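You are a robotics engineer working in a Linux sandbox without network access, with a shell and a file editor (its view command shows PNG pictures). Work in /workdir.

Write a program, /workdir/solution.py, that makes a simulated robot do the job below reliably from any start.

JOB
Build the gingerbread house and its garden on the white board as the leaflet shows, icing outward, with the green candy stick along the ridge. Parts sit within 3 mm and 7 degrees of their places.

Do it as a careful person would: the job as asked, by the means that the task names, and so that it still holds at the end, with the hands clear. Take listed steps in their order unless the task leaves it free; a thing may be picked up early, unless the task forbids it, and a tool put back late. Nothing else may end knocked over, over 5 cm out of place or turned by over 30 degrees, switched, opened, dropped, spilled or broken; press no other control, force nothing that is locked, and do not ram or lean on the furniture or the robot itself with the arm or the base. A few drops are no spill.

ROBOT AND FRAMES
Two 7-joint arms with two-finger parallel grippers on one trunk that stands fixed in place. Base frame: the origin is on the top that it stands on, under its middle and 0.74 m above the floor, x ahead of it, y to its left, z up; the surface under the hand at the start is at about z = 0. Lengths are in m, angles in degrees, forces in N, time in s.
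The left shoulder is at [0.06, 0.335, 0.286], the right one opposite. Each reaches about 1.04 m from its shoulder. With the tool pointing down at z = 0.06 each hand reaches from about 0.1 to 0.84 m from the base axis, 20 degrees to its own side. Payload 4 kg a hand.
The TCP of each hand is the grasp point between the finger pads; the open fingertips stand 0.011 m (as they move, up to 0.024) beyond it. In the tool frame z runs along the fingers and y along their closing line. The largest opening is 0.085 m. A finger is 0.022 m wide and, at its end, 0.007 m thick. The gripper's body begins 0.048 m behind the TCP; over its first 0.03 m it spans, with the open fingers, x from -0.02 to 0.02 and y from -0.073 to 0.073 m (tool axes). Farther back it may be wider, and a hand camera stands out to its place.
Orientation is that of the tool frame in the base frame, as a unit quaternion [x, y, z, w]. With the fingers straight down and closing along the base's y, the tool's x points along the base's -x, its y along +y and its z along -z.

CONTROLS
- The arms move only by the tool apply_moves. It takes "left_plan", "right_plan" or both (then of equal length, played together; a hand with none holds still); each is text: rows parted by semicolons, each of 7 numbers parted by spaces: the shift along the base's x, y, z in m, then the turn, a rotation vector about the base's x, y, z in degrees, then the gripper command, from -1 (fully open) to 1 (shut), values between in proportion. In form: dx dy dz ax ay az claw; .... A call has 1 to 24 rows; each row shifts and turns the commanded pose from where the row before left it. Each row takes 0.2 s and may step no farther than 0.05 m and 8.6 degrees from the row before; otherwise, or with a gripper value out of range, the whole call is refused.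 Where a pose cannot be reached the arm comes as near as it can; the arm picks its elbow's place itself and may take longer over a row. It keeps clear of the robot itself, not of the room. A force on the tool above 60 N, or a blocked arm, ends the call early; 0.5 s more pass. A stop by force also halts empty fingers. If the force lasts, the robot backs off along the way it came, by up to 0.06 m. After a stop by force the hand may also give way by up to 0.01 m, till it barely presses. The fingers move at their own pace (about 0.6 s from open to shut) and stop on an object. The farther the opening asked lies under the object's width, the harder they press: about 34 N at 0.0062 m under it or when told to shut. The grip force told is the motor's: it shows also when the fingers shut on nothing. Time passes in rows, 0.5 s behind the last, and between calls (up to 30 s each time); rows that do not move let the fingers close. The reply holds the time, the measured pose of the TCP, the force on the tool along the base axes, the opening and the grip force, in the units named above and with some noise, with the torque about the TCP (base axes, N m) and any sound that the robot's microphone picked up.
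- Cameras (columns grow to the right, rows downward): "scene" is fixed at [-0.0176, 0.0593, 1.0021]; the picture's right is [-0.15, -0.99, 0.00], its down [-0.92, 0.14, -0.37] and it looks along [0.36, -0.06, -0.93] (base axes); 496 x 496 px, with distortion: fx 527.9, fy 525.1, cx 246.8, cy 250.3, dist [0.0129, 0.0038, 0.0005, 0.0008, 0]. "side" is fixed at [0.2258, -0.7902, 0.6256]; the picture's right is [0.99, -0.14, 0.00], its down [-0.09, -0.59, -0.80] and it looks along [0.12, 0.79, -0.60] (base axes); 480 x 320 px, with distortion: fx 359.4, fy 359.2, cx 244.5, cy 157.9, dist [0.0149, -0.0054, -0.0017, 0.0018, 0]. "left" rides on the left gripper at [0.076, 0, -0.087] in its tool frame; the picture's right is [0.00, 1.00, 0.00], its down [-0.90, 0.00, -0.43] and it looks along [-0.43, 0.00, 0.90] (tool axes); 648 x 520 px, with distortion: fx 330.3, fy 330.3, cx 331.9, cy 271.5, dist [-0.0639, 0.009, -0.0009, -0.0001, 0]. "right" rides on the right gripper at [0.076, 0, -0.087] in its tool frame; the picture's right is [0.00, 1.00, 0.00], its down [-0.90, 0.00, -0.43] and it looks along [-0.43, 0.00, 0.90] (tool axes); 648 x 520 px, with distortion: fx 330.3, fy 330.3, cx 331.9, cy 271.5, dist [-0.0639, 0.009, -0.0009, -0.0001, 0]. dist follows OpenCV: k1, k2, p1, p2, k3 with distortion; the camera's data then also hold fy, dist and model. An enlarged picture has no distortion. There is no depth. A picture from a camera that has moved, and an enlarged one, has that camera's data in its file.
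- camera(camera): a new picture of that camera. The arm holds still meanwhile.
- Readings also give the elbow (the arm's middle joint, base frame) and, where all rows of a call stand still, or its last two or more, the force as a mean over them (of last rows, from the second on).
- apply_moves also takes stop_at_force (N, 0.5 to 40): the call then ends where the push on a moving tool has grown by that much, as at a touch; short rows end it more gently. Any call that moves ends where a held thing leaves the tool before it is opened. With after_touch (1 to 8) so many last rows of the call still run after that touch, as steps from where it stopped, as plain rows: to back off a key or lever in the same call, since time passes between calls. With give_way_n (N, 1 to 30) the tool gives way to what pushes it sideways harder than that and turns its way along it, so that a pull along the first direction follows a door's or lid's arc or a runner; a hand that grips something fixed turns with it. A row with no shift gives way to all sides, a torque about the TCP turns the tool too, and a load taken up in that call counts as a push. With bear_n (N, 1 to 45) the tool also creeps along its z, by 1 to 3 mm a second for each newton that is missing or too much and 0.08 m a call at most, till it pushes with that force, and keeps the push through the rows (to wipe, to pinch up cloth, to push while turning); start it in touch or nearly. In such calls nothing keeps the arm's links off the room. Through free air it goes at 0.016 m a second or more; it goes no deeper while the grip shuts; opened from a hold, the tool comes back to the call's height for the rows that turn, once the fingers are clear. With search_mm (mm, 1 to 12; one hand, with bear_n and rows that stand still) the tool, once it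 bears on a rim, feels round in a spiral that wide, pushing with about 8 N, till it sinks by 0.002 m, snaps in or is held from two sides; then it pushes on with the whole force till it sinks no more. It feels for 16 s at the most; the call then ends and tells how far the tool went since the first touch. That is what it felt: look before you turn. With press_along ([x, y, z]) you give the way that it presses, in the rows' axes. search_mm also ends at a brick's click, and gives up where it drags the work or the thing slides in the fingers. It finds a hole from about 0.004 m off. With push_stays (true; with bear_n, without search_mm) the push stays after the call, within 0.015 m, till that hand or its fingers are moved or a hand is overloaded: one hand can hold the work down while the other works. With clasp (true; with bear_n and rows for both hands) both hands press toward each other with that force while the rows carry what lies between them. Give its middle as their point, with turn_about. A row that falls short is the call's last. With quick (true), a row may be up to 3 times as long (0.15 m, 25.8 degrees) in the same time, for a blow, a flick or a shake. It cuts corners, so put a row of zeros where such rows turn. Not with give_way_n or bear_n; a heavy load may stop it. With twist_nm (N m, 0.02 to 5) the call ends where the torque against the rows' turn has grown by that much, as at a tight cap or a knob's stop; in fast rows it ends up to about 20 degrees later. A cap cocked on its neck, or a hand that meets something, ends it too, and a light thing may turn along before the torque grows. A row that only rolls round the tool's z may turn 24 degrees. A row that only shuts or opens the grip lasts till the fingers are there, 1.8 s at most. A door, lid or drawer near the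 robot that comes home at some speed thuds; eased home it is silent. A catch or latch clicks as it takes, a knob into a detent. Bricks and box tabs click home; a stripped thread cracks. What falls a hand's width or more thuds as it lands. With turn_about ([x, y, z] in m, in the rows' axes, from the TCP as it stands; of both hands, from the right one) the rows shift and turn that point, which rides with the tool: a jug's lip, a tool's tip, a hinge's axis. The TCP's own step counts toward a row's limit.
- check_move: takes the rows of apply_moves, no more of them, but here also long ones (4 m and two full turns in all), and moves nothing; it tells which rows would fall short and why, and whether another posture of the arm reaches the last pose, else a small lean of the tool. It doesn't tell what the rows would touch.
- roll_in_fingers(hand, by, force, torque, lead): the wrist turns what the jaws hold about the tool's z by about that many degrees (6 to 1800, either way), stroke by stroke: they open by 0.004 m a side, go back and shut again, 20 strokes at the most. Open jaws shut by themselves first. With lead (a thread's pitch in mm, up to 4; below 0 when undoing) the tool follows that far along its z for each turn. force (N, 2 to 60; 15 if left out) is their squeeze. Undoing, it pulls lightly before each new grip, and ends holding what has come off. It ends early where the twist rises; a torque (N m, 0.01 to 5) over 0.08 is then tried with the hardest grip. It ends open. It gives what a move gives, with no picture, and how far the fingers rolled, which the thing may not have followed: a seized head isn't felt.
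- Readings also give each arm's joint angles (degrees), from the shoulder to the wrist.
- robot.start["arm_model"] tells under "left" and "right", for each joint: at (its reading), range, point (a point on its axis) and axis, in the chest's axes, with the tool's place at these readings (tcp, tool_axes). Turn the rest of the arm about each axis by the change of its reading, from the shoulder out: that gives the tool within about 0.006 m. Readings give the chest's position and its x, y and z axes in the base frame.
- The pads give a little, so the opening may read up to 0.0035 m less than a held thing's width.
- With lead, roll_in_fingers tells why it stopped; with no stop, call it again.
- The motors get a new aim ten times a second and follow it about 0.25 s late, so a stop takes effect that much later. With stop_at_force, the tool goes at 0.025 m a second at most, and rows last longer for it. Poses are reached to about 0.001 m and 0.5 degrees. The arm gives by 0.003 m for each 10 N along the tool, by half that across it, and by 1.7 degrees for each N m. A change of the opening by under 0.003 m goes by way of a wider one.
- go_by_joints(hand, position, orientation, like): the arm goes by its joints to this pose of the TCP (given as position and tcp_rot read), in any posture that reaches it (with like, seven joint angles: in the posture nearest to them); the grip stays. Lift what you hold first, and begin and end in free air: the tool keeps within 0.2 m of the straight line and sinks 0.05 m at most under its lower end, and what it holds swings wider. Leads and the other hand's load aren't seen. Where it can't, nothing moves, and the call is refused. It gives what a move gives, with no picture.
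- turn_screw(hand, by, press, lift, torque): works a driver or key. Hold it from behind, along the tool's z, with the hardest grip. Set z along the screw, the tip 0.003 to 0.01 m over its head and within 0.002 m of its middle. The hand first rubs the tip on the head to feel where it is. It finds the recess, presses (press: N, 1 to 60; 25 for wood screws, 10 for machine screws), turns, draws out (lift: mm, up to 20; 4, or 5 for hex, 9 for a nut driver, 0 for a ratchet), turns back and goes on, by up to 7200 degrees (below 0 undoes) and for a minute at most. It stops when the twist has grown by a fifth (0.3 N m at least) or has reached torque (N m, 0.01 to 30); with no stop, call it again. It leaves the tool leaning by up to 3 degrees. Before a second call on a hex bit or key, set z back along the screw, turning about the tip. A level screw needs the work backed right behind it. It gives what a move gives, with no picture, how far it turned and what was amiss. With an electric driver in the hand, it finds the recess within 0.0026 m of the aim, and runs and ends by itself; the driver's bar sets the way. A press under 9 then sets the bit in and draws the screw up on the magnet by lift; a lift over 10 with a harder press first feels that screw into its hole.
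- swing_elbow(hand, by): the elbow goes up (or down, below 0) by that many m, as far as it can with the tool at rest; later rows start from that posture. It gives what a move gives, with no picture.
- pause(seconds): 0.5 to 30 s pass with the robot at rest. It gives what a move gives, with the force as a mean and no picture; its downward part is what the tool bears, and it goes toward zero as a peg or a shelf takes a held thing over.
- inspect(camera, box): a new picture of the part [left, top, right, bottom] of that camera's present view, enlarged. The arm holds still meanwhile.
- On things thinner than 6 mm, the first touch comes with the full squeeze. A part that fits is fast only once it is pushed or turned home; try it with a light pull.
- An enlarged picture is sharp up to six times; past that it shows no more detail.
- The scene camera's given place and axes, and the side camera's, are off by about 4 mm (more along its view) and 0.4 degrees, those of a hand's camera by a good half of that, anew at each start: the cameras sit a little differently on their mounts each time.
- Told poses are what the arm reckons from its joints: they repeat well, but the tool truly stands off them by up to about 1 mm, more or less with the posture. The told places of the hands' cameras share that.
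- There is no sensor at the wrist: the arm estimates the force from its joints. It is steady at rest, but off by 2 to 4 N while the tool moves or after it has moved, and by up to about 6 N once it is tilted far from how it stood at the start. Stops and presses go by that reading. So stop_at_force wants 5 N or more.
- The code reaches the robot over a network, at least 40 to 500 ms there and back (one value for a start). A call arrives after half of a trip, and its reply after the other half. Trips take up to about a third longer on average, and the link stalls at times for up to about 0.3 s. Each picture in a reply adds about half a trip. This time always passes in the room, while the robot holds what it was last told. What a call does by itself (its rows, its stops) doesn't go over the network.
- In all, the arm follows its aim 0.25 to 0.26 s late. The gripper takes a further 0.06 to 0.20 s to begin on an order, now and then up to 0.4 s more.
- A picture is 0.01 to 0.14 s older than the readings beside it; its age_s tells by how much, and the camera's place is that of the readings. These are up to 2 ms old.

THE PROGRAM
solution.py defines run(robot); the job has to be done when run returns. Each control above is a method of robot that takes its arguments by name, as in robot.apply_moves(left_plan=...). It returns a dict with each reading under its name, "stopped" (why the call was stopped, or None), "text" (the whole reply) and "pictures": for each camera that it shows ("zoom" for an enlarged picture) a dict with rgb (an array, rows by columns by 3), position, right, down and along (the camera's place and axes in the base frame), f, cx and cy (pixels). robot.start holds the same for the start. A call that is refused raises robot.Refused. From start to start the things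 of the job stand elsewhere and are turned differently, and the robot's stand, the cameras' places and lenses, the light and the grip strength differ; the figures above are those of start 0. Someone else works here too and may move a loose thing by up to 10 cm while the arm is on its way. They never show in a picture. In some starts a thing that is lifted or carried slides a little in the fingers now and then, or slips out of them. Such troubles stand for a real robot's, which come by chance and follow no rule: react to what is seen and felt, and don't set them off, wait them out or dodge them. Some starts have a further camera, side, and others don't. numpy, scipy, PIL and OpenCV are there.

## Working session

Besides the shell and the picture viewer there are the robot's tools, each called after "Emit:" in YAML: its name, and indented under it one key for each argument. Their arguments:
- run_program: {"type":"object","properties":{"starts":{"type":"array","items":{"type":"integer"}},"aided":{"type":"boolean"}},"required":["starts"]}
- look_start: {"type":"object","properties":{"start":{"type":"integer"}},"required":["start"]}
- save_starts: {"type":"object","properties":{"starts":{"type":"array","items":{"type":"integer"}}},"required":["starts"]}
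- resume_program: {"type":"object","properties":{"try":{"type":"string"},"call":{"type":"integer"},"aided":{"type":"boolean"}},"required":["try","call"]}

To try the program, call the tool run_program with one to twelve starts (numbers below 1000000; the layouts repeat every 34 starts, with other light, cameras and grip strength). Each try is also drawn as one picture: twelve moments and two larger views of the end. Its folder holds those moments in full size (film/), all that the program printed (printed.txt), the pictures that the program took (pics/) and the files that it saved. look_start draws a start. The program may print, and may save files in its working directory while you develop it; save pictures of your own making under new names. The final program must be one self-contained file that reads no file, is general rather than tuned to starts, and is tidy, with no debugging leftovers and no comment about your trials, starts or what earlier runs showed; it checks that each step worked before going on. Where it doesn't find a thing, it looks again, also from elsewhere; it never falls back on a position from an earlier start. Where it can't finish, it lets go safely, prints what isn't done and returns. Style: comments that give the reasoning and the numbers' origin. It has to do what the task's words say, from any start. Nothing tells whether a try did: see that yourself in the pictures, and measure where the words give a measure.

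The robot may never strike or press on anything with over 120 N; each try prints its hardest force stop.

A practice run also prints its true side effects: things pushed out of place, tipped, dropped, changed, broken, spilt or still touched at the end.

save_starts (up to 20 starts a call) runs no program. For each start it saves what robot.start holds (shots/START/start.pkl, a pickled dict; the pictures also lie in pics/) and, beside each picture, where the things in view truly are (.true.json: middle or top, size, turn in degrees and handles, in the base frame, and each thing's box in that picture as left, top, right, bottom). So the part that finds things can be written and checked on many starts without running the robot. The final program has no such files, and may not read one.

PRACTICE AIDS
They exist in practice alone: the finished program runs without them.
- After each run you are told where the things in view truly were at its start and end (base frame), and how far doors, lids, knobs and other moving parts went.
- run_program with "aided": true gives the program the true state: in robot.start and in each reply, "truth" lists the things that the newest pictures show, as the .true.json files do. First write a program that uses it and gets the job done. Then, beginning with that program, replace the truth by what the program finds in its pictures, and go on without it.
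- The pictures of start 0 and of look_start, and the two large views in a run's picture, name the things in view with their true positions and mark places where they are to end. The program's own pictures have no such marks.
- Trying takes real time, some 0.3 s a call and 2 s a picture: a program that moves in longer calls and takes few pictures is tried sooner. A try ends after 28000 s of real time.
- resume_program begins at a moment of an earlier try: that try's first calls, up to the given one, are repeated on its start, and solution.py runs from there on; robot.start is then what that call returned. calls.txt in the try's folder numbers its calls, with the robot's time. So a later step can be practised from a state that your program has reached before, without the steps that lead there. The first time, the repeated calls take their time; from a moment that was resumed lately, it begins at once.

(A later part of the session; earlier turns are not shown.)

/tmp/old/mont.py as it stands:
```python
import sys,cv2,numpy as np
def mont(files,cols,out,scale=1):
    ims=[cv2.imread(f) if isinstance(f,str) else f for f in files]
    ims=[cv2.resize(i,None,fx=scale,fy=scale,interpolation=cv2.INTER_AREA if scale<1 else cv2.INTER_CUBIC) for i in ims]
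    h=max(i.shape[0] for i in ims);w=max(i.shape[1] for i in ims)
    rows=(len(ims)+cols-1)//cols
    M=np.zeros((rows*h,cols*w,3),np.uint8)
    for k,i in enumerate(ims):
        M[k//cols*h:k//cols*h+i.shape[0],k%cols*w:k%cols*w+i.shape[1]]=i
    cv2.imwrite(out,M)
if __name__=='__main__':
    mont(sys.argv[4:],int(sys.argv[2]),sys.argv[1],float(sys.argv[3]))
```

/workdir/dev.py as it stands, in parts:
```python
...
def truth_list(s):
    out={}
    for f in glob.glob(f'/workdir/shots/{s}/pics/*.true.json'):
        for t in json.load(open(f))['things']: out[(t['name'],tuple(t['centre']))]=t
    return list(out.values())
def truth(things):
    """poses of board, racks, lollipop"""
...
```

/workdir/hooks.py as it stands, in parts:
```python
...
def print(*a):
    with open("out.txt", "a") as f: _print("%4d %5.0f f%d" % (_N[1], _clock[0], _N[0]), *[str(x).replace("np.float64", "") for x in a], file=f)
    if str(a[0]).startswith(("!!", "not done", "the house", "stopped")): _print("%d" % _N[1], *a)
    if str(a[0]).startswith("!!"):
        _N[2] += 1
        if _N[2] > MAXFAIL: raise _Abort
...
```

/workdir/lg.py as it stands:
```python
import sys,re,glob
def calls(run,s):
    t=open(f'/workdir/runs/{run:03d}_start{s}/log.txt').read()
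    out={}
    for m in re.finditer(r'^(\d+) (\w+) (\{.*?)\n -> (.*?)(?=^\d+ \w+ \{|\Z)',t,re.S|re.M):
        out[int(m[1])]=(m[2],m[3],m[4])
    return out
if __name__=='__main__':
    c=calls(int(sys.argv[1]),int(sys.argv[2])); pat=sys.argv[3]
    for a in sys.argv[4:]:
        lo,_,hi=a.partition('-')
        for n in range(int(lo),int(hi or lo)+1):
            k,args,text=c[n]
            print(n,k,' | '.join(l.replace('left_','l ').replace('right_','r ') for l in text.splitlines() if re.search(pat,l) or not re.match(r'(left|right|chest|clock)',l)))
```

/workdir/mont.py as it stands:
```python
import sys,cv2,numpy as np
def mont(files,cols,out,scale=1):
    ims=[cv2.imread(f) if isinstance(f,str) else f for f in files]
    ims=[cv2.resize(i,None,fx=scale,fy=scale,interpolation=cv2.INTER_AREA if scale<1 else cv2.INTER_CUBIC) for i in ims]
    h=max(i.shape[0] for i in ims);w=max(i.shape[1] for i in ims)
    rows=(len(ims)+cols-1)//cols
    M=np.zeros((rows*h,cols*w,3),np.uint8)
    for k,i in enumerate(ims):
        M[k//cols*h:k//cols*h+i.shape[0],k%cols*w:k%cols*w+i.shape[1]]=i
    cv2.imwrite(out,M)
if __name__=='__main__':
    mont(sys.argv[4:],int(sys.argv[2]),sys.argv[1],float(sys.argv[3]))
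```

```bash
cd /workdir && cat src/f_search.py src/e_room.py; cat t88.py; cat dev.py | head -120
```

```text
# ---------------------------------------------------------------- finding things without knowing where they are

class Search:
    """Sorts a picture's pixels by colour, and tries poses of a thing against that."""

    def __init__(self, view, hiding):
        """hiding: spheres (centre, radius) that stand for the robot; nothing is known of what they cover."""
        self.view = view
        logs = np.log(cv2.GaussianBlur(view.rgb, (0, 0), 0.7) + 8)
        # Warm or cool light shifts red against blue, but leaves the table greener than their mean.
        cloth = (logs @ (-0.5, 1, -0.5) > 0.08) & (logs[..., 0] - logs[..., 1] < 0.1)
        # Colours count relative to the table, which takes exposure and colour cast out.
        logs -= np.median(logs[cloth], 0) if cloth.sum() > 500 else np.log(vec(*COLOURS["table"][0]) + 8)
        red, yellow, light = logs[..., 0] - logs[..., 1], logs[..., 1] - logs[..., 2], logs.mean(2)
        classes = {"table": (red < 0.08) & (np.abs(yellow) < 0.12) & (view.rgb.max(2) <= 250),
                   "white": ((red > 0.07) | (view.rgb.max(2) > 250)) & (red < 0.3) & (yellow < 0.03) & (light > 0.2),
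                   "brown": (red > 0.27) & (yellow > 0.06) & (yellow < 0.6),
                   "ginger": (red > 0.46) & (yellow > 0.06) & (yellow < 0.6),
                   "yellow": (red < 0.5) & (red > 0.12) & (yellow > 0.6)}
        # Print, icing and slots leave gaps in a thing's colour; close those of up to 20 mm.
        gap = cv2.getStructuringElement(cv2.MORPH_ELLIPSE, (int(10 * view.f / view.T[2, 3]) * 2 + 1,) * 2)
        for name in ("white", "brown", "ginger"):
            closed = cv2.morphologyEx(classes[name].astype(np.uint8), cv2.MORPH_CLOSE, gap) > 0
            classes[name] = closed & ~classes["table"]
        classes["white or brown"] = classes["white"] | classes["brown"]
        known = np.ones(light.shape, np.uint8)
        known[[0, -1]] = known[:, [0, -1]] = 0
        for centre, radius in hiding:
            seen = apply(inv(view.T), centre)
            if seen[2] > radius:
                cv2.circle(known, view.pixels(seen).astype(int), int(view.f * radius / seen[2]), 0, -1)
        self.maps = {name: (2 * mask.astype(np.float32) - 1) * known for name, mask in classes.items()}
        self.hues, self.known = np.dstack([red, yellow]), known

    def cover(self, things):
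        """These things are found, so no other can be where they show."""
        shown = render(self.view, [(t.shape, inv(self.view.T) @ t.T) for t in things])[1] >= 0
        for values in self.maps.values():
            values[shown] = -1

    def at(self, name, points):
        """1 where the points have this colour, -1 where they have another, 0 where they aren't seen."""
        pixels = np.clip(np.round(self.view.project(points)), 0, self.view.size - 1).astype(int)
        return self.maps[name][pixels[..., 1], pixels[..., 0]]

    def scores(self, probes, places):
        """How well each place (x, y, yaw) fits the probes: sets of points with a colour and a weight."""
        c, s = np.cos(np.radians(places[:, 2:])), np.sin(np.radians(places[:, 2:]))
        total = 0
        for (x, y, z), name, weight in ((points.T, name, weight) for points, name, weight in probes):
            points = np.stack([places[:, :1] + c * x - s * y, places[:, 1:2] + s * x + c * y, z + 0 * c], -1)
            # Points outside the thing can only count against it; else a half hidden thing slides into view.
            total = total + weight * self.at(name, points).clip(-(weight > 0), 1).mean(1)
        return total

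    def best(self, probes, pitch, count, allowed=None):
        """The best few places on the table, each well apart from the better ones or turned from them."""
        points, name, _ = probes[0]
        spots = grid(np.arange(-200, 1100, pitch), np.arange(-900, 900, pitch), [0])
        spots = spots[self.at(name, spots + (0, 0, points[:, 2].mean())) >= 0]
        places = (spots[:, None] + grid([0], [0], np.arange(0, 360, 10))).reshape(-1, 3)
        places = places if allowed is None else places[allowed(places)]
        if not len(places):
            return []
        scores = np.concatenate([self.scores(probes, p) for p in np.array_split(places, len(places) // 3000 + 1)])
        found = []
        while len(found) < count and len(places):
            place = places[scores.argmax()]
            far = ((np.linalg.norm(places[:, :2] - place[:2], axis=1) > 3 * pitch)
                   | (np.cos(np.radians(places[:, 2] - place[2])) < 0.7))
            places, scores = places[far], scores[far]
            for size in (0.4, 0.15):
                tries = place + size * grid(*[range(-2, 3)] * 3) * (pitch, pitch, 10)
                values = self.scores(probes, tries)
                place = tries[values >= values.max() - 0.01].mean(0)
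            found.append((values.max(), place))
        return found

    def blobs(self, name):
        """Middles and areas (pixels) of the patches of a colour, the largest first."""
        _, _, stats, middles = cv2.connectedComponentsWithStats((self.maps[name] > 0).astype(np.uint8))
        return sorted(zip(middles[1:], stats[1:, cv2.CC_STAT_AREA]), key=lambda blob: -blob[1])


def grid(*values):
    return np.array(list(itertools.product(*values)), float)


def rectangle_probes(half_x, half_y, T, table_z):
    """Points all over a rectangle, and points just outside it at table_z."""
    inner = grid(np.linspace(5 - half_x, half_x - 5, 7), np.linspace(5 - half_y, half_y - 5, 7), [0])
    ring = grid(np.linspace(-1, 1, 9), np.linspace(-1, 1, 9), [0])
    ring = ring[np.abs(ring).max(1) == 1] * (half_x + 12, half_y + 12, 0) + (0, 0, table_z)
    return apply(T, inner), apply(T, ring)


def probes_for(thing, parts):
    """What a thing looks like to the search, with the parts that stand on it."""
    if thing.kind == "leaflet":
        inner, ring = rectangle_probes(210, 148.5, turn(x=60) @ shift(y=148.5), 0)
        return [(inner, "white", 1.0), (ring, "white", -0.7)]
    top = shift(z=REST_HEIGHT[thing.kind])
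    inner, ring = rectangle_probes(*thing.shape.corners.max(0)[:2], top, -10)
    colour = "brown" if thing.kind != "board" else "white or brown" if parts else "white"
    probes = [(inner, colour, 1.0), (ring, colour, -0.7)]
    plates = [apply(top @ p.local, p.shape.middle + 0.8 * (p.shape.corners[::7] - p.shape.middle))
              for p in parts if p.kind in ("wall", "door gable", "window gable", "roof", "door", "fence")]
    return probes + [(np.concatenate(plates), "ginger", 0.6)] if plates else probes


class Strays:
    """What a picture shows in place of the bare table, board or racks: the patches of another hue."""

    def __init__(self, search, bodies):
        self.view = view = search.view
        nearness, _, material = render(view, [(shape, inv(view.T) @ T) for shape, T in bodies])
        pixels = np.indices(material.shape)[::-1].transpose(1, 2, 0)
        # The sides of board and racks are shaded and tinted by the table; only their tops count.
        top = (nearness == 0) | (view.T[2, 3] + view.rays(pixels)[..., 2] / nearness.clip(1e-6) > 19)
        known = search.known * view.on_table(pixels) * top
        disc = cv2.getStructuringElement(cv2.MORPH_ELLIPSE, (max(round(2 * view.f / view.T[2, 3]), 1) * 2 + 1,) * 2)
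        seen, strange = np.zeros_like(known), np.zeros_like(known)
        for name in ("table", "board", "wood"):
            # The drawing is true to 2 mm. Most of each is as drawn, so the picture itself tells its hue.
            bare = cv2.erode(known * (material == MATERIALS.index(name)), disc) > 0
            if bare.any():
                seen[bare] = 1
                strange[bare] = np.linalg.norm(search.hues[bare] - np.median(search.hues[bare], 0), axis=1) > 0.16
        strange = cv2.morphologyEx(strange, cv2.MORPH_CLOSE, disc)
        self.outside = cv2.distanceTransform(1 - strange, cv2.DIST_L2, 3)
        self.most = np.where(seen, 10, 2.5)  # where the picture tells nothing, a point counts as a near miss
        patches = cv2.morphologyEx(strange, cv2.MORPH_OPEN, disc)
        self.rims = pixels[cv2.dilate(patches, np.ones((3, 3))) * seen > strange]
        self.patches = cv2.morphologyEx(patches, cv2.MORPH_CLOSE, disc, iterations=3)

    def places(self, shape):
        """Where patches lie that may be the shape, or a piece of it."""
        _, _, stats, middles = cv2.connectedComponentsWithStats(self.patches)
        places = self.view.on_level(middles[1:], 15)
        areas = stats[1:, cv2.CC_STAT_AREA] * (apply(inv(self.view.T), places)[:, 2] / self.view.f) ** 2
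        return places[(areas > 80) & (areas < 4 * shape.radius ** 2)]

    def misfits(self, points, centre, radius):
        """For sets of points on a shape's edges: how far (mm) they lie off the patches near centre, and those off them."""
        view = self.view
        scale = apply(inv(view.T), centre)[2] / view.f
        pixels = view.project(points).astype(np.float32)
        x, y = np.clip(pixels.round(), 0, view.size - 1).astype(int).transpose(2, 0, 1)
        misfits = np.minimum(scale * self.outside[y, x], self.most[y, x]).mean(1)
        rims = self.rims[scale * np.linalg.norm(self.rims - view.project(centre), axis=1) < radius].astype(np.float32)
        if not len(rims):
            return misfits + 5
        squares = ((pixels[:, :, None] - rims[::len(rims) // 30 + 1]) ** 2).sum(3).min(1)
        return misfits + (scale * np.sqrt(squares) - radius / 25).clip(0, 8).mean(1)


def silhouettes(strays, shape, centre):
    """Poses of a shape near centre that match the patches of all these pictures, with their misfits, the best first.

    The poses begin at random; the better ones are varied less and less, each on its own so that they stay diverse.
    """
    random = np.random.default_rng(0)
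    ends = np.cumsum(np.linalg.norm(shape.edges[:, 1] - shape.edges[:, 0], axis=1))
    edges = shape.edges[np.searchsorted(ends, np.linspace(0, ends[-1], 90, endpoint=False))]
    points = edges[:, 0] + random.random((90, 1)) * (edges[:, 1] - edges[:, 0]) - shape.middle
    poses = shift(*centre)[None]
    for keep, tries, spread in ((200, 2000, 8), (120, 8, 0.8), (80, 10, 0.6), (50, 14, 0.4), (30, 20, 0.3),
                                (20, 25, 0.2), (12, 35, 0.12), (12, 35, 0.08), (12, 35, 0.05)):
        poses = np.repeat(poses, tries, 0)
        noise = random.normal(size=(len(poses), 6)) * (np.arange(len(poses)) % tries > 0)[:, None]
        poses[:, :3, :3] = Rotation.from_rotvec(0.4 * spread * noise[:, 3:]).as_matrix() @ poses[:, :3, :3]
        poses[:, :3, 3] += 12 * min(spread, 1) * noise[:, :3]
        placed = points @ poses[:, :3, :3].transpose(0, 2, 1) + poses[:, None, :3, 3]
        lowest = placed[..., 2].min(1)  # it lies on the table, or on something at most 22 mm high
        misfits = (np.mean([s.misfits(placed, centre, shape.radius + 15) for s in strays], 0)
                   + (np.abs(lowest - 11) - 12).clip(0) / 8)
        best = misfits.reshape(-1, tries).argmin(1) + np.arange(0, len(poses), tries) if spread < 1 else np.arange(tries)
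        best = best[misfits[best].argsort()[:keep]]
        poses, misfits = poses[best], misfits[best]
    return misfits, poses @ shift(*-shape.middle)
# ---------------------------------------------------------------- the room, and keeping clear of it

class Solids:
    """Boxes, each given as pose, half sizes and a radius by which it is grown on all sides."""

    def __init__(self, boxes):
        self.T, self.half, self.radius = (np.array(column, float) for column in zip(*boxes))

    def gaps(self, frames, fixed, cap=30.0):
        """The least distance to the fixed solids, for each set of poses that these solids may take."""
        frames = frames.reshape(-1, 4, 4)
        own = np.arange(len(frames)) % len(self.T)
        bounds = (np.linalg.norm(self.half, axis=1) + self.radius)[own] + cap
        # Only pairs count in which the ball around one box comes near the other box.
        centres = inv(fixed.T)[:, :3].astype(np.float32) @ frames[:, :, 3].T.astype(np.float32)
        outside = np.maximum(np.abs(centres) - fixed.half[..., None].astype(np.float32), 0)
        j, i = np.nonzero(np.sqrt((outside * outside).sum(1)) < fixed.radius[:, None] + bounds)
        R, t = fixed.T[j, :3, :3].transpose(0, 2, 1) @ frames[i, :3, :3], centres[j, :, i]
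        a, b = fixed.half[j], self.half[own[i]]

        # Two boxes are at least as far apart as their shadows on any axis. The best axis is a face's
        # normal, the cross of two edges, or the line between the nearest corners.
        near = t
        for _ in range(3):
            inner = np.clip(((np.clip(near, -a, a) - t)[:, None] @ R)[:, 0], -b, b)
            near = t + (R @ inner[..., None])[..., 0]
        mine, theirs = R.transpose(0, 2, 1), np.broadcast_to(np.eye(3), R.shape)
        crosses = np.cross(theirs[:, :, None], mine[:, None]).reshape(-1, 9, 3)
        axes = unit(np.concatenate([theirs, mine, crosses, (near - np.clip(near, -a, a))[:, None]], 1) + 1e-9)
        between = np.abs(axes @ t[..., None]) - np.abs(axes) @ a[..., None] - np.abs(axes @ R) @ b[..., None]
        least = np.full(len(frames) // len(self.T), cap)
        np.minimum.at(least, i // len(self.T), between.max((1, 2)) - fixed.radius[j] - self.radius[own[i]])
        return least

    def crossed(self, starts, ends):
        """Whether each of these straight lines passes through one of the solids."""
        a, b = (np.einsum("nji,nmj->nmi", self.T[:, :3, :3], p - self.T[:, None, :3, 3]) for p in (starts, ends))
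        half = (self.half + self.radius[:, None])[:, None]
        parts = (np.stack([-half, half]) - a) / (b - a + 1e-9)
        return (parts.min(0).max(2).clip(0) < parts.max(0).min(2).clip(None, 1)).any(0)


def span(low, high, radius=0.0, T=np.eye(4)):
    return T @ shift(*np.add(low, high) / 2), np.subtract(high, low) / 2, radius


HAND_CAMERA = shift(75.7, 0, -86.7) @ turn(z=90) @ turn(x=-25.5)  # its told place in the tool frame


def gripper_boxes(width):
    """The gripper in its tool frame, as measured in pictures; the margins grow towards the wrist."""
    inner, tip = width / 2, finger_tip(width)
    boxes = [span((-20, -38, -80), (20, 38, -47), 2),        # palm
             span((-20, -25, -125), (20, 25, -100), 22),     # body
             span((-60, -20, -122), (-30, 20, -78), 4),      # plug
             span((57, -22, -120), (99, 22, -75), 5),        # camera
             span((-20, -25, -165), (60, 25, -140), 25),     # wrist flange
             span((0, 0, -310), (0, 0, -170), 56)]           # wrist
    for side in (np.eye(4), turn(z=180)):
        boxes += [span((-11, inner, tip - 37.5), (11, inner + 7, tip - 3), 0, side),
                  span((-8.5, inner, tip - 3), (8.5, inner + 7, tip), 0, side),
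                  span((-7.5, inner + 6.5, tip - 45), (7.5, inner + 13, tip - 6.5), 0.3, side),
                  span((-7.5, inner + 6.5, tip - 56), (7.5, inner + 31, tip - 39), 1, side),
                  span((-7.5, 30, -90), (7.5, 66, np.interp(width, (0, 85), (-55, -78))), 2, side)]
        for frame, length, half in finger_links(width):
            boxes.append(span((-half, -6, -6), (half, 6, length + 6), 1, side @ frame))
    return boxes


def gripper_shape(width):
    """A gripper as the other hand's camera sees it; it only hides things."""
    shape = Shape()
    for T, half, radius in gripper_boxes(width):
        shape.block(-half - radius, half + radius, "dark", T)
    return shape.finish()


class Thing:
    """A shape whose pose is given on its base: a rack, the board, a hand, or none for the table."""

    def __init__(self, kind, local, base=None, seat=None):
        self.kind, self.shape, self.local, self.base = kind, SHAPES[kind], local, base
        self.seat, self.done, self.lost = seat, False, False
        self.slid = False  # it has moved in the fingers, and has to be measured anew
        self.false_alarms = 0  # how often in a row that measurement found it unmoved
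        self.misses = 0  # how often it has missed its seat
        self.scale = np.ones(3)

    @property
    def T(self):
        return self.local if self.base is None else self.base.T @ self.local

    def put(self, T, base=None):
        self.local, self.base = T if base is None else inv(base.T) @ T, base

    def squash(self, axis, factor):
        """Gingerbread gives in a grip, and stays narrower after a hard one."""
        if factor < self.scale[axis] - 0.01:
            self.scale[axis] = factor
            self.shape = SHAPES[self.kind].scaled(self.scale)

    def lose(self):
        """Its pose now only tells where it was last."""
        self.put(self.T)
        self.seat, self.done, self.lost, self.slid = None, False, True, False

    def boxes(self, T=None):
        # Only the scene camera measures the leaflet, so it gets a wide margin.
        T = self.T if T is None else T
        return [(T @ frame, half, 12 * (self.kind == "leaflet")) for frame, half in self.shape.boxes]


TABLE = span((-2000, -2000, -100), (2000, 2000, 0))
# The camera post between the arms: its foot, its bracket, and its pole that leans back by 8 degrees.
POST = [span((-20, -20, 0), (20, 20, 15), 40), span((-70, -27, 0), (73, 27, 105), 3),
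        span((0, 0, 110), (0, 0, 750), 28, shift(-15) @ turn(y=-8))]
from dev import *
from t6 import desc
s,n,name=int(sys.argv[1]),int(sys.argv[2]),sys.argv[3]
H=ls(37,s,n); room=H.room; seat=SEATS[name]
for p in room.parts:
    p.shape=SHAPES[p.kind]
    if p.seat and not hasattr(p.seat,'hole'): p.seat.hole=p.kind in LYING and p.seat.depth>10
parts=[p for p in room.parts if p.kind==seat.kind and not p.done]
for p in parts:
    if p.seat and p.seat.hole: p.local=rooted(p)
t=time.time()
try: c,_,st=room.choose(parts,seat); print(c,[(s.task,s.arm.name,s.seat and s.seat.name,s.grasp.width,round(s.grasp.cost,1)) for s in st])
except Failed: print('!!')
print(time.time()-t)
import glob,pickle,time,json,sys
for _f in sorted(glob.glob('/workdir/src/*.py')): exec(compile(open(_f).read(),_f,'exec'))
np.set_printoptions(precision=2,suppress=True,linewidth=200)
def overlay(fit,k=0,scale=2,flip=False):
    e=fit.edges[k]; im=cv2.resize(e.view.rgb[:,:,::-1].astype(np.uint8),None,fx=scale,fy=scale,interpolation=cv2.INTER_CUBIC)
    m,w=fit.matches[k]
    for p,ww,d in zip(e.pixels,w,e.distinct):
        c=((0,255,0) if ww>0.12 else (0,0,255)) if d else ((255,255,0) if ww>0.12 else (255,0,255))
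        cv2.circle(im,tuple(np.round(((p+.5)*scale-.5)*16).astype(int)),int(8*scale),c,-1,cv2.LINE_AA,4)
    return np.ascontiguousarray(im[::-1,::-1]) if flip else im
def tool(st,h): return pose(Rotation.from_quat(st[h+'_tcp_rot']).as_matrix(),1000*np.array(st[h+'_position']))
from mont import mont
def start(s): return pickle.load(open(f'/workdir/shots/{s}/start.pkl','rb'))
def truth_list(s):
    out={}
    for f in glob.glob(f'/workdir/shots/{s}/pics/*.true.json'):
        for t in json.load(open(f))['things']: out[(t['name'],tuple(t['centre']))]=t
    return list(out.values())
def truth(things):
    """poses of board, racks, lollipop"""
    by={}
    for t in things: by.setdefault(t['name'],[]).append(t)
    c=lambda t:1000*np.array(t['centre'])
    R={}
    if 'slotted house board' in by: t=by['slotted house board'][0]; R['board']=flat(*c(t)[:2],t['yaw'],20)
    for n,off in (('gingerbread door gable',(0,23)),('gingerbread window gable',(0,-23))):
        if n in by: t=by[n][0]; R['large rack']=flat(*c(t)[:2],t['yaw'],22)@shift(*off)
    for n,off in (('gingerbread door piece',(30,115)),('pointed tree half',(30,-69)),('tabbed tree half',(30,-23))):
        if n in by: t=by[n][0]; R['small rack']=flat(*c(t)[:2],t['yaw'],22)@shift(*off)
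    if 'lollipop' in by: R['lolli']=by['lollipop'][0]
    return R
def lolli_pose(t):
    c=1000*np.array(t['centre'])
    if t['tilt']<30 or t['tilt']>150: return shift(*c)@turn(x=180)@shift(z=-40)
    a=np.radians(t['yaw']-90); z=vec(np.cos(a)*.988,np.sin(a)*.988,.156)
    return level(pose(np.c_[z,z,z],c-40*z))
def true_room(s):
    S=start(s); R=truth(truth_list(s)); room=Room(S); room.unknown=[]
    for k in ('board','large rack','small rack'): room.things[k]=Thing(k,R[k])
    room.things['leaflet']=Thing('leaflet',pickle.load(open('/workdir/leaflets.pkl','rb'))[s])
    for k,pl in RACK_PLACES.items(): room.parts+=[Thing(n,T,room.things[k],rack_seat(k,n,T)) for n,T in pl]
    if 'lolli' in R: room.parts.append(Thing('lollipop',lolli_pose(R['lolli'])))
    for a in room.arms: a.q=a.parked.copy(); a.T=a.chain.forward(a.q)[0][0]
    return room
def sub(p,*pairs):
    p='/workdir/src/'+p; s=open(p).read()
    for a,b in pairs:
        assert s.count(a)==1,(p,s.count(a),a); s=s.replace(a,b)
    open(p,'w').write(s)
import types as _types
_m=_types.ModuleType('sol'); sys.modules['sol']=_m
for _c in (Room,Arm,Thing,Shape,View,Chain,Seat): setattr(_m,_c.__name__,_c)
def load_fit(run,n):
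    room,views,loose,widths,k=pickle.load(open(glob.glob(f'/workdir/runs/{run:03d}_*/fits/{n:03d}.pkl')[0],'rb'))
    for v in views: v.rgb=v.rgb.astype(np.float32)
    H=Job.__new__(Job); H.room=room
    return H,views,loose,widths,k
def load_room(run,s,n):
    room,views,loose,widths,k=pickle.load(open(f'/workdir/runs/{run:03d}_start{s}/fits/{n:03d}.pkl','rb'))
    for v in views: v.rgb=v.rgb.astype(np.float32)
    for t in list(room.things.values())+room.parts: t.shape=SHAPES[t.kind]
    H=Job.__new__(Job); H.room=room
    return H,views,loose,widths,k
SEATS={s.name:s for g in STEPS for s in g}

_named = {**{("shape", k): v for k, v in SHAPES.items()}, **{("seat", s.name): s for g in STEPS for s in g}}
def _load(path):
    p = pickle.Unpickler(open(path, "rb")); p.persistent_load = _named.get; return p.load()
View.__setstate__ = lambda v, d: v.__dict__.update(d, rgb=d["rgb"].astype(np.float32))
def rundir(run,s=None): return glob.glob(f'/workdir/runs/{run:03d}_start{"*" if s is None else s}')[0]
def lf(run,s,n):
    room,views,loose,widths,*rest=_load(f'{rundir(run,s)}/fits/{n:03d}.pkl')
    if not hasattr(room,'unknown'): room.unknown=[]
    if not hasattr(room,'backdrop'): room.backdrop=Room(start(s%34)).backdrop
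    for t in list(room.things.values())+room.parts: t.shape=SHAPES[t.kind]
    H=Job.__new__(Job); H.room=room
    return H,views,loose,widths,rest
def ls(run,s,n):
    H=Job.__new__(Job); H.room,H.scene,H.scene_error,_=_load(f'{rundir(run,s)}/state/{n:03d}.pkl'); return H
```

```bash
cd /workdir && python lg.py 38 107 '.' 1-2000 2>/dev/null | tail -40 | cut -c1-220; echo ------; grep -n "plan\|!!" runs/038_start330/out.txt | tail -22 | cut -c1-200; cat hooks.py
```

```text
374 apply_moves clock: 777.1 | l position: [0.0122, 0.6056, 0.4489] | l tcp_rot: [0.641, 0.767, 0.002, -0.002] | l ft_force: [-1.1, 1.0, -0.5] | l torque: [-0.14, -0.07, 0.06] | l gripper_width: 0.036 | l grasp_force: 0.
375 camera taken
376 check_move every row is in reach
377 apply_moves clock: 780.5 | l position: [0.0122, 0.6057, 0.4489] | l tcp_rot: [0.641, 0.767, 0.002, -0.002] | l ft_force: [-0.9, 0.8, -0.4] | l torque: [-0.03, -0.08, 0.02] | l gripper_width: 0.036 | l grasp_force: 0.
378 check_move every row is in reach
379 apply_moves clock: 786.6 | l position: [0.0122, 0.6056, 0.4489] | l tcp_rot: [0.641, 0.767, 0.002, -0.002] | l ft_force: [-0.7, 0.9, -0.4] | l torque: [-0.15, 0.07, -0.04] | l gripper_width: 0.036 | l grasp_force: 0.
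380 apply_moves clock: 792.3 | l position: [0.0122, 0.6056, 0.449] | l tcp_rot: [0.641, 0.767, 0.002, -0.001] | l ft_force: [-0.8, 0.3, 0.0] | l torque: [-0.03, -0.01, 0.03] | l gripper_width: 0.036 | l grasp_force: 0.0 
381 camera taken
382 inspect 2.06 times; it has an f, cx and cy of its own
383 check_move every row is in reach
384 apply_moves clock: 809.0 | l position: [0.2335, 0.3784, 0.3255] | l tcp_rot: [0.935, 0.008, 0.181, -0.305] | l ft_force: [-0.1, 0.3, 0.8] | l torque: [-0.06, -0.02, -0.09] | l gripper_width: 0.036 | l grasp_force: 0.
385 apply_moves clock: 814.7 | l position: [-0.143, 0.0986, 0.1264] | l tcp_rot: [0.931, -0.34, 0.123, 0.045] | l ft_force: [-0.9, -0.3, -0.3] | l torque: [0.06, -0.09, 0.08] | l gripper_width: 0.036 | l grasp_force: 0.0
386 camera taken
387 check_move every row is in reach
388 apply_moves clock: 821.4 | l position: [-0.1062, 0.1204, 0.2003] | l tcp_rot: [-0.078, 0.987, -0.088, 0.111] | l ft_force: [0.0, 0.3, 0.1] | l torque: [0.06, 0.13, 0.03] | l gripper_width: 0.036 | l grasp_force: 0.0 
389 apply_moves clock: 824.3 | l position: [-0.131, 0.0864, 0.1331] | l tcp_rot: [0.332, 0.907, -0.087, 0.243] | l ft_force: [-0.4, 0.8, -0.4] | l torque: [-0.06, -0.04, -0.06] | l gripper_width: 0.036 | l grasp_force: 0
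390 camera taken
391 check_move every row is in reach
392 apply_moves clock: 837.0 | l position: [-0.1312, 0.0862, 0.204] | l tcp_rot: [0.331, 0.908, -0.088, 0.242] | l ft_force: [-0.3, 0.1, -1.2] | l torque: [-0.08, -0.01, -0.13] | l gripper_width: 0.036 | l grasp_force: 0
393 check_move every row is in reach
394 apply_moves clock: 841.7 | l position: [-0.131, 0.0866, 0.2738] | l tcp_rot: [0.331, 0.908, -0.088, 0.242] | l ft_force: [-0.1, -0.1, -1.2] | l torque: [-0.07, -0.02, -0.22] | l gripper_width: 0.036 | l grasp_force: 
395 check_move left hand would fall short: row 10 (row 10: joint 3, 6 at its end (1 is at the shoulder); short by 0.008 m and 2.0 degrees; another posture of the arm reaches the last pose)
396 go_by_joints clock: 846.6 | l position: [-0.0397, 0.1182, 0.3371] | l tcp_rot: [0.058, 0.926, -0.164, 0.335] | l ft_force: [0.6, 1.5, -0.9] | l torque: [-0.18, -0.08, -0.17] | l gripper_width: 0.036 | l grasp_force: 
397 go_by_joints clock: 849.5 | l position: [0.1772, 0.2076, 0.3892] | l tcp_rot: [-0.315, 0.828, 0.015, 0.464] | l ft_force: [-0.5, 0.3, -0.4] | l torque: [0.1, -0.23, -0.1] | l gripper_width: 0.036 | l grasp_force: 0.1
398 go_by_joints clock: 852.5 | l position: [0.1533, 0.4126, 0.4102] | l tcp_rot: [0.632, -0.601, -0.25, -0.421] | l ft_force: [-0.2, -0.3, 2.0] | l torque: [0.02, 0.02, 0.05] | l gripper_width: 0.036 | l grasp_force: 0.
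399 go_by_joints clock: 855.2 | l position: [0.144, 0.4165, 0.3956] | l tcp_rot: [0.926, -0.209, -0.245, -0.197] | l ft_force: [-1.8, 0.4, 0.4] | l torque: [-0.03, -0.21, 0.02] | l gripper_width: 0.036 | l grasp_force: 0
400 go_by_joints clock: 857.9 | l position: [0.1437, 0.4946, 0.411] | l tcp_rot: [0.938, 0.313, -0.143, -0.045] | l ft_force: [-0.9, -0.5, 0.1] | l torque: [0.14, -0.02, 0.0] | l gripper_width: 0.036 | l grasp_force: 0.2
401 go_by_joints clock: 860.7 | l position: [0.012, 0.6059, 0.4501] | l tcp_rot: [0.642, 0.767, -0.002, 0.001] | l ft_force: [-0.2, 0.8, -0.5] | l torque: [-0.07, 0.11, 0.04] | l gripper_width: 0.036 | l grasp_force: 0.1
402 camera taken
403 inspect 2.06 times; it has an f, cx and cy of its own
404 check_move every row is in reach
405 apply_moves clock: 874.4 | l position: [-0.0219, 0.1326, 0.2452] | l tcp_rot: [0.997, -0.058, 0.027, -0.035] | l ft_force: [-0.3, 0.1, -0.2] | l torque: [0.13, -0.05, 0.0] | l gripper_width: 0.036 | l grasp_force: 0.
406 apply_moves clock: 877.4 | l position: [-0.1441, 0.0974, 0.126] | l tcp_rot: [0.932, -0.339, 0.123, 0.044] | l ft_force: [-0.7, 0.9, -0.4] | l torque: [-0.09, 0.08, -0.01] | l gripper_width: 0.036 | l grasp_force: 0.
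407 camera taken
408 check_move every row is in reach
409 apply_moves clock: 884.2 | l position: [-0.03, 0.1495, 0.246] | l tcp_rot: [-0.198, 0.961, -0.077, 0.179] | l ft_force: [0.2, 0.3, 0.3] | l torque: [0.04, 0.07, -0.07] | l gripper_width: 0.036 | l grasp_force: 0.0 | 
410 apply_moves clock: 887.7 | l position: [-0.1304, 0.0879, 0.133] | l tcp_rot: [0.329, 0.909, -0.086, 0.242] | l ft_force: [0.7, 0.4, -1.0] | l torque: [-0.03, 0.13, -0.02] | l gripper_width: 0.036 | l grasp_force: 0.0
411 camera taken
412 check_move every row is in reach
413 apply_moves clock: 898.3 | l position: [-0.13, 0.0875, 0.2034] | l tcp_rot: [0.329, 0.909, -0.086, 0.241] | l ft_force: [-1.0, 0.1, -1.5] | l torque: [-0.1, -0.14, -0.04] | l gripper_width: 0.036 | l grasp_force: 0.1
------
13:  31    71 f15 plan left wall 1.3 [('leave', 'left', 'left wall')] 6.6 [-0.26  0.   -0.97] [24.  0. 40.]
30:  53   108 f24 plan right wall 1.0 [('leave', 'right', 'right wall')] 6.6 [ 0.  0. -1.] [ 0.  0. 40.]
47:  84   169 f33 plan window gable 0.5 [('leave', 'right', 'window gable')] 6.6 [ 0.  0. -1.] [ 0.  0. 76.]
62: 106   203 f41 plan door gable 0.4 [('leave', 'right', 'door gable')] 6.6 [ 0.  0. -1.] [ 0.  0. 76.]
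77: 126   234 f49 plan door 6.6 [('leave', 'right', 'a slot of the large rack'), ('take', 'left', 'a slot of the large rack'), ('leave', 'left', 'door')] 6.6 [-0.5   0.   -0.87] [-5.  0. 25.]
86: 139   264 f55 !! door: it has slid in the fingers
94: 143   268 f61 plan door 4.9 [('leave', 'right', 'a slot of the large rack'), ('take', 'left', 'a slot of the large rack'), ('leave', 'left', 'door')] 6.8 [-0.49  0.   -0.87] [-5.  0. 25.]
105: 154   285 f67 plan door 3.6 [('leave', 'left', 'door')] 32 [ 0.    0.26 -0.97] [ 0. -6.  7.]
122: 182   333 f77 plan tabbed tree half 0.9 [('leave', 'right', 'tabbed tree half')] 6.6 [-0.5   0.   -0.87] [-5.  0. 40.]
138: 205   374 f86 plan pointed tree half 1.5 [('leave', 'right', 'pointed tree half')] 6.6 [-0.26  0.   -0.97] [ 0.  0. 66.]
153: 226   402 f94 plan right roof 0.4 [('leave', 'right', 'right roof')] 6.6 [ 0.  0. -1.] [ 0.  0. 67.]
170: 248   436 f103 plan left roof 3.2 [('leave', 'right', 'left roof')] 6.6 [ 0.  0. -1.] [ 0.  0. 67.]
187: 269   467 f112 plan candy stick 1.9 [('leave', 'right', 'candy stick')] 11 [-0.82  0.   -0.57] [ 2.  0. 79.]
202: 292   505 f120 plan left fence 1.7 [('leave', 'right', 'left fence')] 6.6 [-0.5   0.   -0.87] [ 9.  0. 18.]
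219: 315   542 f129 plan right fence 3.0 [('leave', 'right', 'right fence')] 6.6 [-0.5   0.   -0.87] [ 9.  0. 18.]
235: 335   573 f138 plan right cane 8.7 [('leave', 'right', 'a hole of the board'), ('take', 'left', 'a hole of the board'), ('leave', 'left', 'right cane')] 30.4 [ 0.    0.09 -1.  ] [11. -4. 55.]
253: 356   638 f149 plan right cane 1.8 [('leave', 'left', 'right cane')] 30.4 [ 0.    0.17 -0.98] [11. -3. 54.]
272: 385   690 f160 !! left cane: no arm can take it to its place
277: 392   734 f160 !! left cane: no arm can take it to its place


# ---- development hooks
RESUME, LIMIT, MAXFAIL, AFTER = None, 1500, 10, None
import pickle as _pk, os as _os, time as _time, sys as _sys, types as _types
np.set_printoptions(precision=2, suppress=True, linewidth=200)
_os.makedirs("fits", exist_ok=True); _os.makedirs("state", exist_ok=True)
_fit, _call, _install, _print, _N, _clock = Hands.fit, Hands.call, Job.install, print, [0, 0, 0], [0.0]
class _Abort(BaseException): pass
def print(*a):
    with open("out.txt", "a") as f: _print("%4d %5.0f f%d" % (_N[1], _clock[0], _N[0]), *[str(x).replace("np.float64", "") for x in a], file=f)
    if str(a[0]).startswith(("!!", "not done", "the house", "stopped")): _print("%d" % _N[1], *a)
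    if str(a[0]).startswith("!!"):
        _N[2] += 1
        if _N[2] > MAXFAIL: raise _Abort
_m = _types.ModuleType("sol"); _sys.modules["sol"] = _m
for _c in (Room, Arm, Thing, Shape, View, Chain, Seat):
    _c.__module__ = "sol"; setattr(_m, _c.__name__, _c)
_named = {**{("shape", k): v for k, v in SHAPES.items()}, **{("seat", s.name): s for g in STEPS for s in g}}
_ids = {id(v): k for k, v in _named.items()}
def _dump(obj, path):
    p = _pk.Pickler(open(path, "wb")); p.persistent_id = lambda o: _ids.get(id(o)); p.dump(obj)
def _load(path):
    p = _pk.Unpickler(open(path, "rb")); p.persistent_load = _named.get; return p.load()
View.__getstate__ = lambda v: {**v.__dict__, "rgb": v.rgb.astype(np.uint8)}
View.__setstate__ = lambda v, d: v.__dict__.update(d, rgb=d["rgb"].astype(np.float32))
def _overlay(fit, k, scale=1.5):
    e = fit.edges[k]; im = cv2.resize(e.view.rgb[:, :, ::-1].astype(np.uint8), None, fx=scale, fy=scale, interpolation=cv2.INTER_CUBIC)
    for p, ww, d in zip(e.pixels, fit.matches[k][1], e.distinct):
        c = ((0, 255, 0) if ww > 0.12 else (0, 0, 255)) if d else ((255, 255, 0) if ww > 0.12 else (255, 0, 255))
        cv2.circle(im, tuple(np.round(((p + .5) * scale - .5) * 16).astype(int)), int(8 * scale), c, -1, cv2.LINE_AA, 4)
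    return cv2.copyMakeBorder(im, 0, max(780 - im.shape[0], 0), 0, 0, 0)[:780]
def _fit2(self, views, loose, widths, *a, **k):
    keep = views[0].arm is not None or views[0].f > 700
    if keep:
        _N[0] += 1
        _dump((self.room, views, loose, widths, a, k), "fits/%03d.pkl" % _N[0])
    fit = _fit(self, views, loose, widths, *a, **k)
    if keep:
        cv2.imwrite("fits/%03d.jpg" % _N[0], np.hstack([_overlay(fit, j) for j in range(len(views))]))
    return fit
def _call2(self, control, **a):
    robot = self.robot
    class Spy:
        def __getattr__(_, name):
            def f(**k):
                _N[1] += 1
                r = getattr(robot, name)(**k); _clock[0] = r.get("clock", _clock[0])
                with open("log.txt", "a") as o: o.write("%d %s %s\n -> %s\n" % (_N[1], name, str(k)[:300], r.get("text")))
                if name == "go_by_joints" or "sound" in r.get("text", ""): print("   *", name, [l for l in r["text"].splitlines() if "sound" in l], r.get("stopped"))
                return r
            return f
    if _clock[0] > LIMIT: raise _Abort
    self.robot = Spy()
    try: return _call(self, control, **a)
    finally: self.robot = robot
def _save(self):
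    _dump((self.room, self.scene, self.scene_error, _N[:2]), "state/%03d.pkl" % _N[1])
def _install2(self, *a):
    _save(self); return _install(self, *a)
_look_over = Survey.look_over
def _look_over2(self):
    _save(self); return _look_over(self)
Hands.fit, Hands.call, Job.install, Survey.look_over = _fit2, _call2, _install2, _look_over2
_run = run
def run(robot):
    t0 = _time.time()
    if RESUME:
        def init(self, robot):
            self.robot = robot; self.room, self.scene, self.scene_error, _N[:2] = _load(RESUME)
        Job.__init__, Job.survey = init, AFTER or (lambda self: None)
    try:
        _run(robot)
    except _Abort:
        _print("ABORT")
    except Exception:
        import traceback
        print(traceback.format_exc()); _print("CRASH", traceback.format_exc()[-300:])
    print("real", round(_time.time() - t0), "cpu", round(_time.process_time()))
```

```bash
cd /workdir && head -14 runs/038_start107/out.txt | cut -c1-200; tail -22 runs/038_start107/out.txt | cut -c1-250; cat > t90.py <<'E'
from dev import *
for s in range(34):
    R=truth(truth_list(s))
    t=R.get('lolli')
    print(s, None if t is None else (np.round(1000*np.array(t['centre'])), round(t['tilt']), round(t['yaw'])), 'board',R['board'][:2,3].round() if 'board' in R else None)
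E
python t90.py
```

```text
   7    19 f0 found board 1.3 [ 360. -103.] -81
   7    19 f0 found large rack 1.12 [288. 165.] -84
   7    19 f0 found small rack 1.23 [ 363. -380.] -90
   7    19 f0 found leaflet 1.42 [526. -25.] -97
  11    36 f2 examine board [(1.0), (0.55)]
  14    41 f4 examine large rack [(0.78), (0.54)]
  14    41 f5 calibrated left [ 1.73  1.61  1.99  0.04 -0.04 -0.25] [1.   0.98]
  21    64 f7 examine board [(1.0), (0.56)]
  24    68 f9 examine small rack [(0.9), (0.44)]
  24    68 f10 calibrated right [ 1.45 -0.26  1.48 -0.08 -0.31  0.08] [1. 1.]
  24    68 f10 scene [ 3.9 12.2 12.9  0.8 -0.3 -0.6] [(1.0), (0.98), (1.0), (1.0)] [ 1.8  0.2  2.2 -0.4  1.4  0.5  0.3  0.1]
  28    80 f10 plan left wall 0.6 [('leave', 'right', 'left wall')] 6.6 [ 0.  0. -1.] [ 0.  0. 40.]
  33    96 f11   refit large rack 1.0 493 [ 1.1  2.1 -4.9  0.  -0.3  0.1]
  33    96 f12   refit large rack 1.0 493 [ 0.   0.1 -0.1 -0.1 -0.  -0. ]
 390   824 f158   refit large rack 0.0 0 [-0.  0.  0.  0.  0. -0.]
 390   824 f159   refit large rack 0.87 1689 [-2.3  0.1 -2.   0.3  0.3 -0.2]
 390   824 f183  made out lollipop [0.18 0.18 0.16 0.16 0.18 0.12 0.17 0.11 0.13 0.13 0.13 0.11] [-131.   29.   51.] [ 0.84  0.35 -0.43]
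 392   837 f183 !! lollipop: no free way for the left arm
 396   847 f183    * go_by_joints [] None
 397   850 f183    * go_by_joints [] None
 398   852 f183    * go_by_joints [] None
 399   855 f183    * go_by_joints [] None
 400   858 f183    * go_by_joints [] None
 401   861 f183    * go_by_joints [] None
 402   861 f183 over board 0.94 0.94 [3. 1.]
 402   861 f183 over large rack 1.0 1.0 [4. 0.]
 402   861 f183 over small rack 1.0 1.0 [4. 0.]
 402   861 f183 over leaflet 1.0 1.0 [2. 0.]
 403   861 f183  strays [((0.9), array([-102.,   63.,   15.]))]
 411   888 f184   refit large rack 0.0 0 [-0.  0.  0.  0.  0. -0.]
 411   888 f185   refit large rack 0.87 1747 [-2.3  0.3 -1.6  0.3  0.2 -0.3]
 411   888 f209  made out lollipop [0.18 0.15 0.13 0.13 0.14 0.12 0.12 0.13 0.13 0.15 0.11 0.12] [-130.   35.   48.] [ 0.81  0.46 -0.36]
 413   898 f209 !! lollipop: no free way for the left arm
 413   898 f209 clearing the left hand: no free way for the left arm
 413   898 f209 not done: lollipop
 413   898 f209 real 1428 cpu 130
0 (array([ 347., -374.,    8.]), 81, -66) board [398.  39.]
1 (array([ 427., -103.,    8.]), 81, -52) board [216. -20.]
2 (array([ 326., -350.,    8.]), 81, 145) board [287.  49.]
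3 (array([ 72., 131.,   8.]), 81, 62) board [350. 149.]
4 (array([ 157., -208.,    8.]), 81, -130) board [ 370. -134.]
5 (array([  85., -426.,    8.]), 81, 126) board [ 363. -102.]
6 (array([136., -79.,   8.]), 81, 85) board [294.  78.]
7 (array([ 488., -202.,    8.]), 81, -64) board [438. -10.]
8 (array([  44., -168.,    8.]), 81, -73) board [335. -43.]
9 (array([136.,  15.,   8.]), 81, 6) board [357.  96.]
10 (array([ 441., -142.,    8.]), 81, 27) board [334. 137.]
11 (array([ 241., -517.,    8.]), 81, -94) board [ 306. -144.]
12 (array([ 84., 106.,   8.]), 81, -121) board [336.   4.]
13 (array([ 194., -273.,    8.]), 81, 11) board [ 388. -218.]
14 (array([ 256., -387.,    8.]), 81, 41) board [311.   4.]
15 (array([  90., -229.,    8.]), 81, 135) board [289.   4.]
16 (array([109.,  40.,   9.]), 81, 105) board [ 263. -116.]
17 (array([ 206., -487.,    8.]), 81, 133) board [ 338. -105.]
18 (array([ 433., -521.,    9.]), 81, 37) board [ 226. -107.]
19 (array([ 366., -492.,    8.]), 81, -97) board [ 371. -112.]
20 (array([202., -95.,   8.]), 81, -137) board [418.  33.]
21 (array([ 122., -100.,    8.]), 81, -15) board [348. -52.]
22 (array([  23., -154.,    8.]), 81, 130) board [305. -74.]
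23 (array([119., -24.,   8.]), 81, 149) board [296.  39.]
24 (array([ 452., -533.,    8.]), 81, -138) board [ 376. -239.]
25 (array([ 411., -108.,    8.]), 81, 82) board [211. -37.]
26 (array([ 397., -352.,   62.]), 180, 118) board [339. -44.]
27 (array([141., -37.,   8.]), 81, -163) board [330.   0.]
28 (array([ 475., -451.,    8.]), 81, -37) board [ 293. -102.]
29 (array([ 369., -164.,    8.]), 81, -100) board [336. -19.]
30 (array([ 407., -380.,    8.]), 81, 51) board [246.  -1.]
31 (array([ 450., -128.,    8.]), 81, -132) board [219.  63.]
32 (array([155.,  91.,   8.]), 81, -86) board [400. 140.]
33 (array([  30., -119.,    8.]), 81, -79) board [290.  -2.]
```

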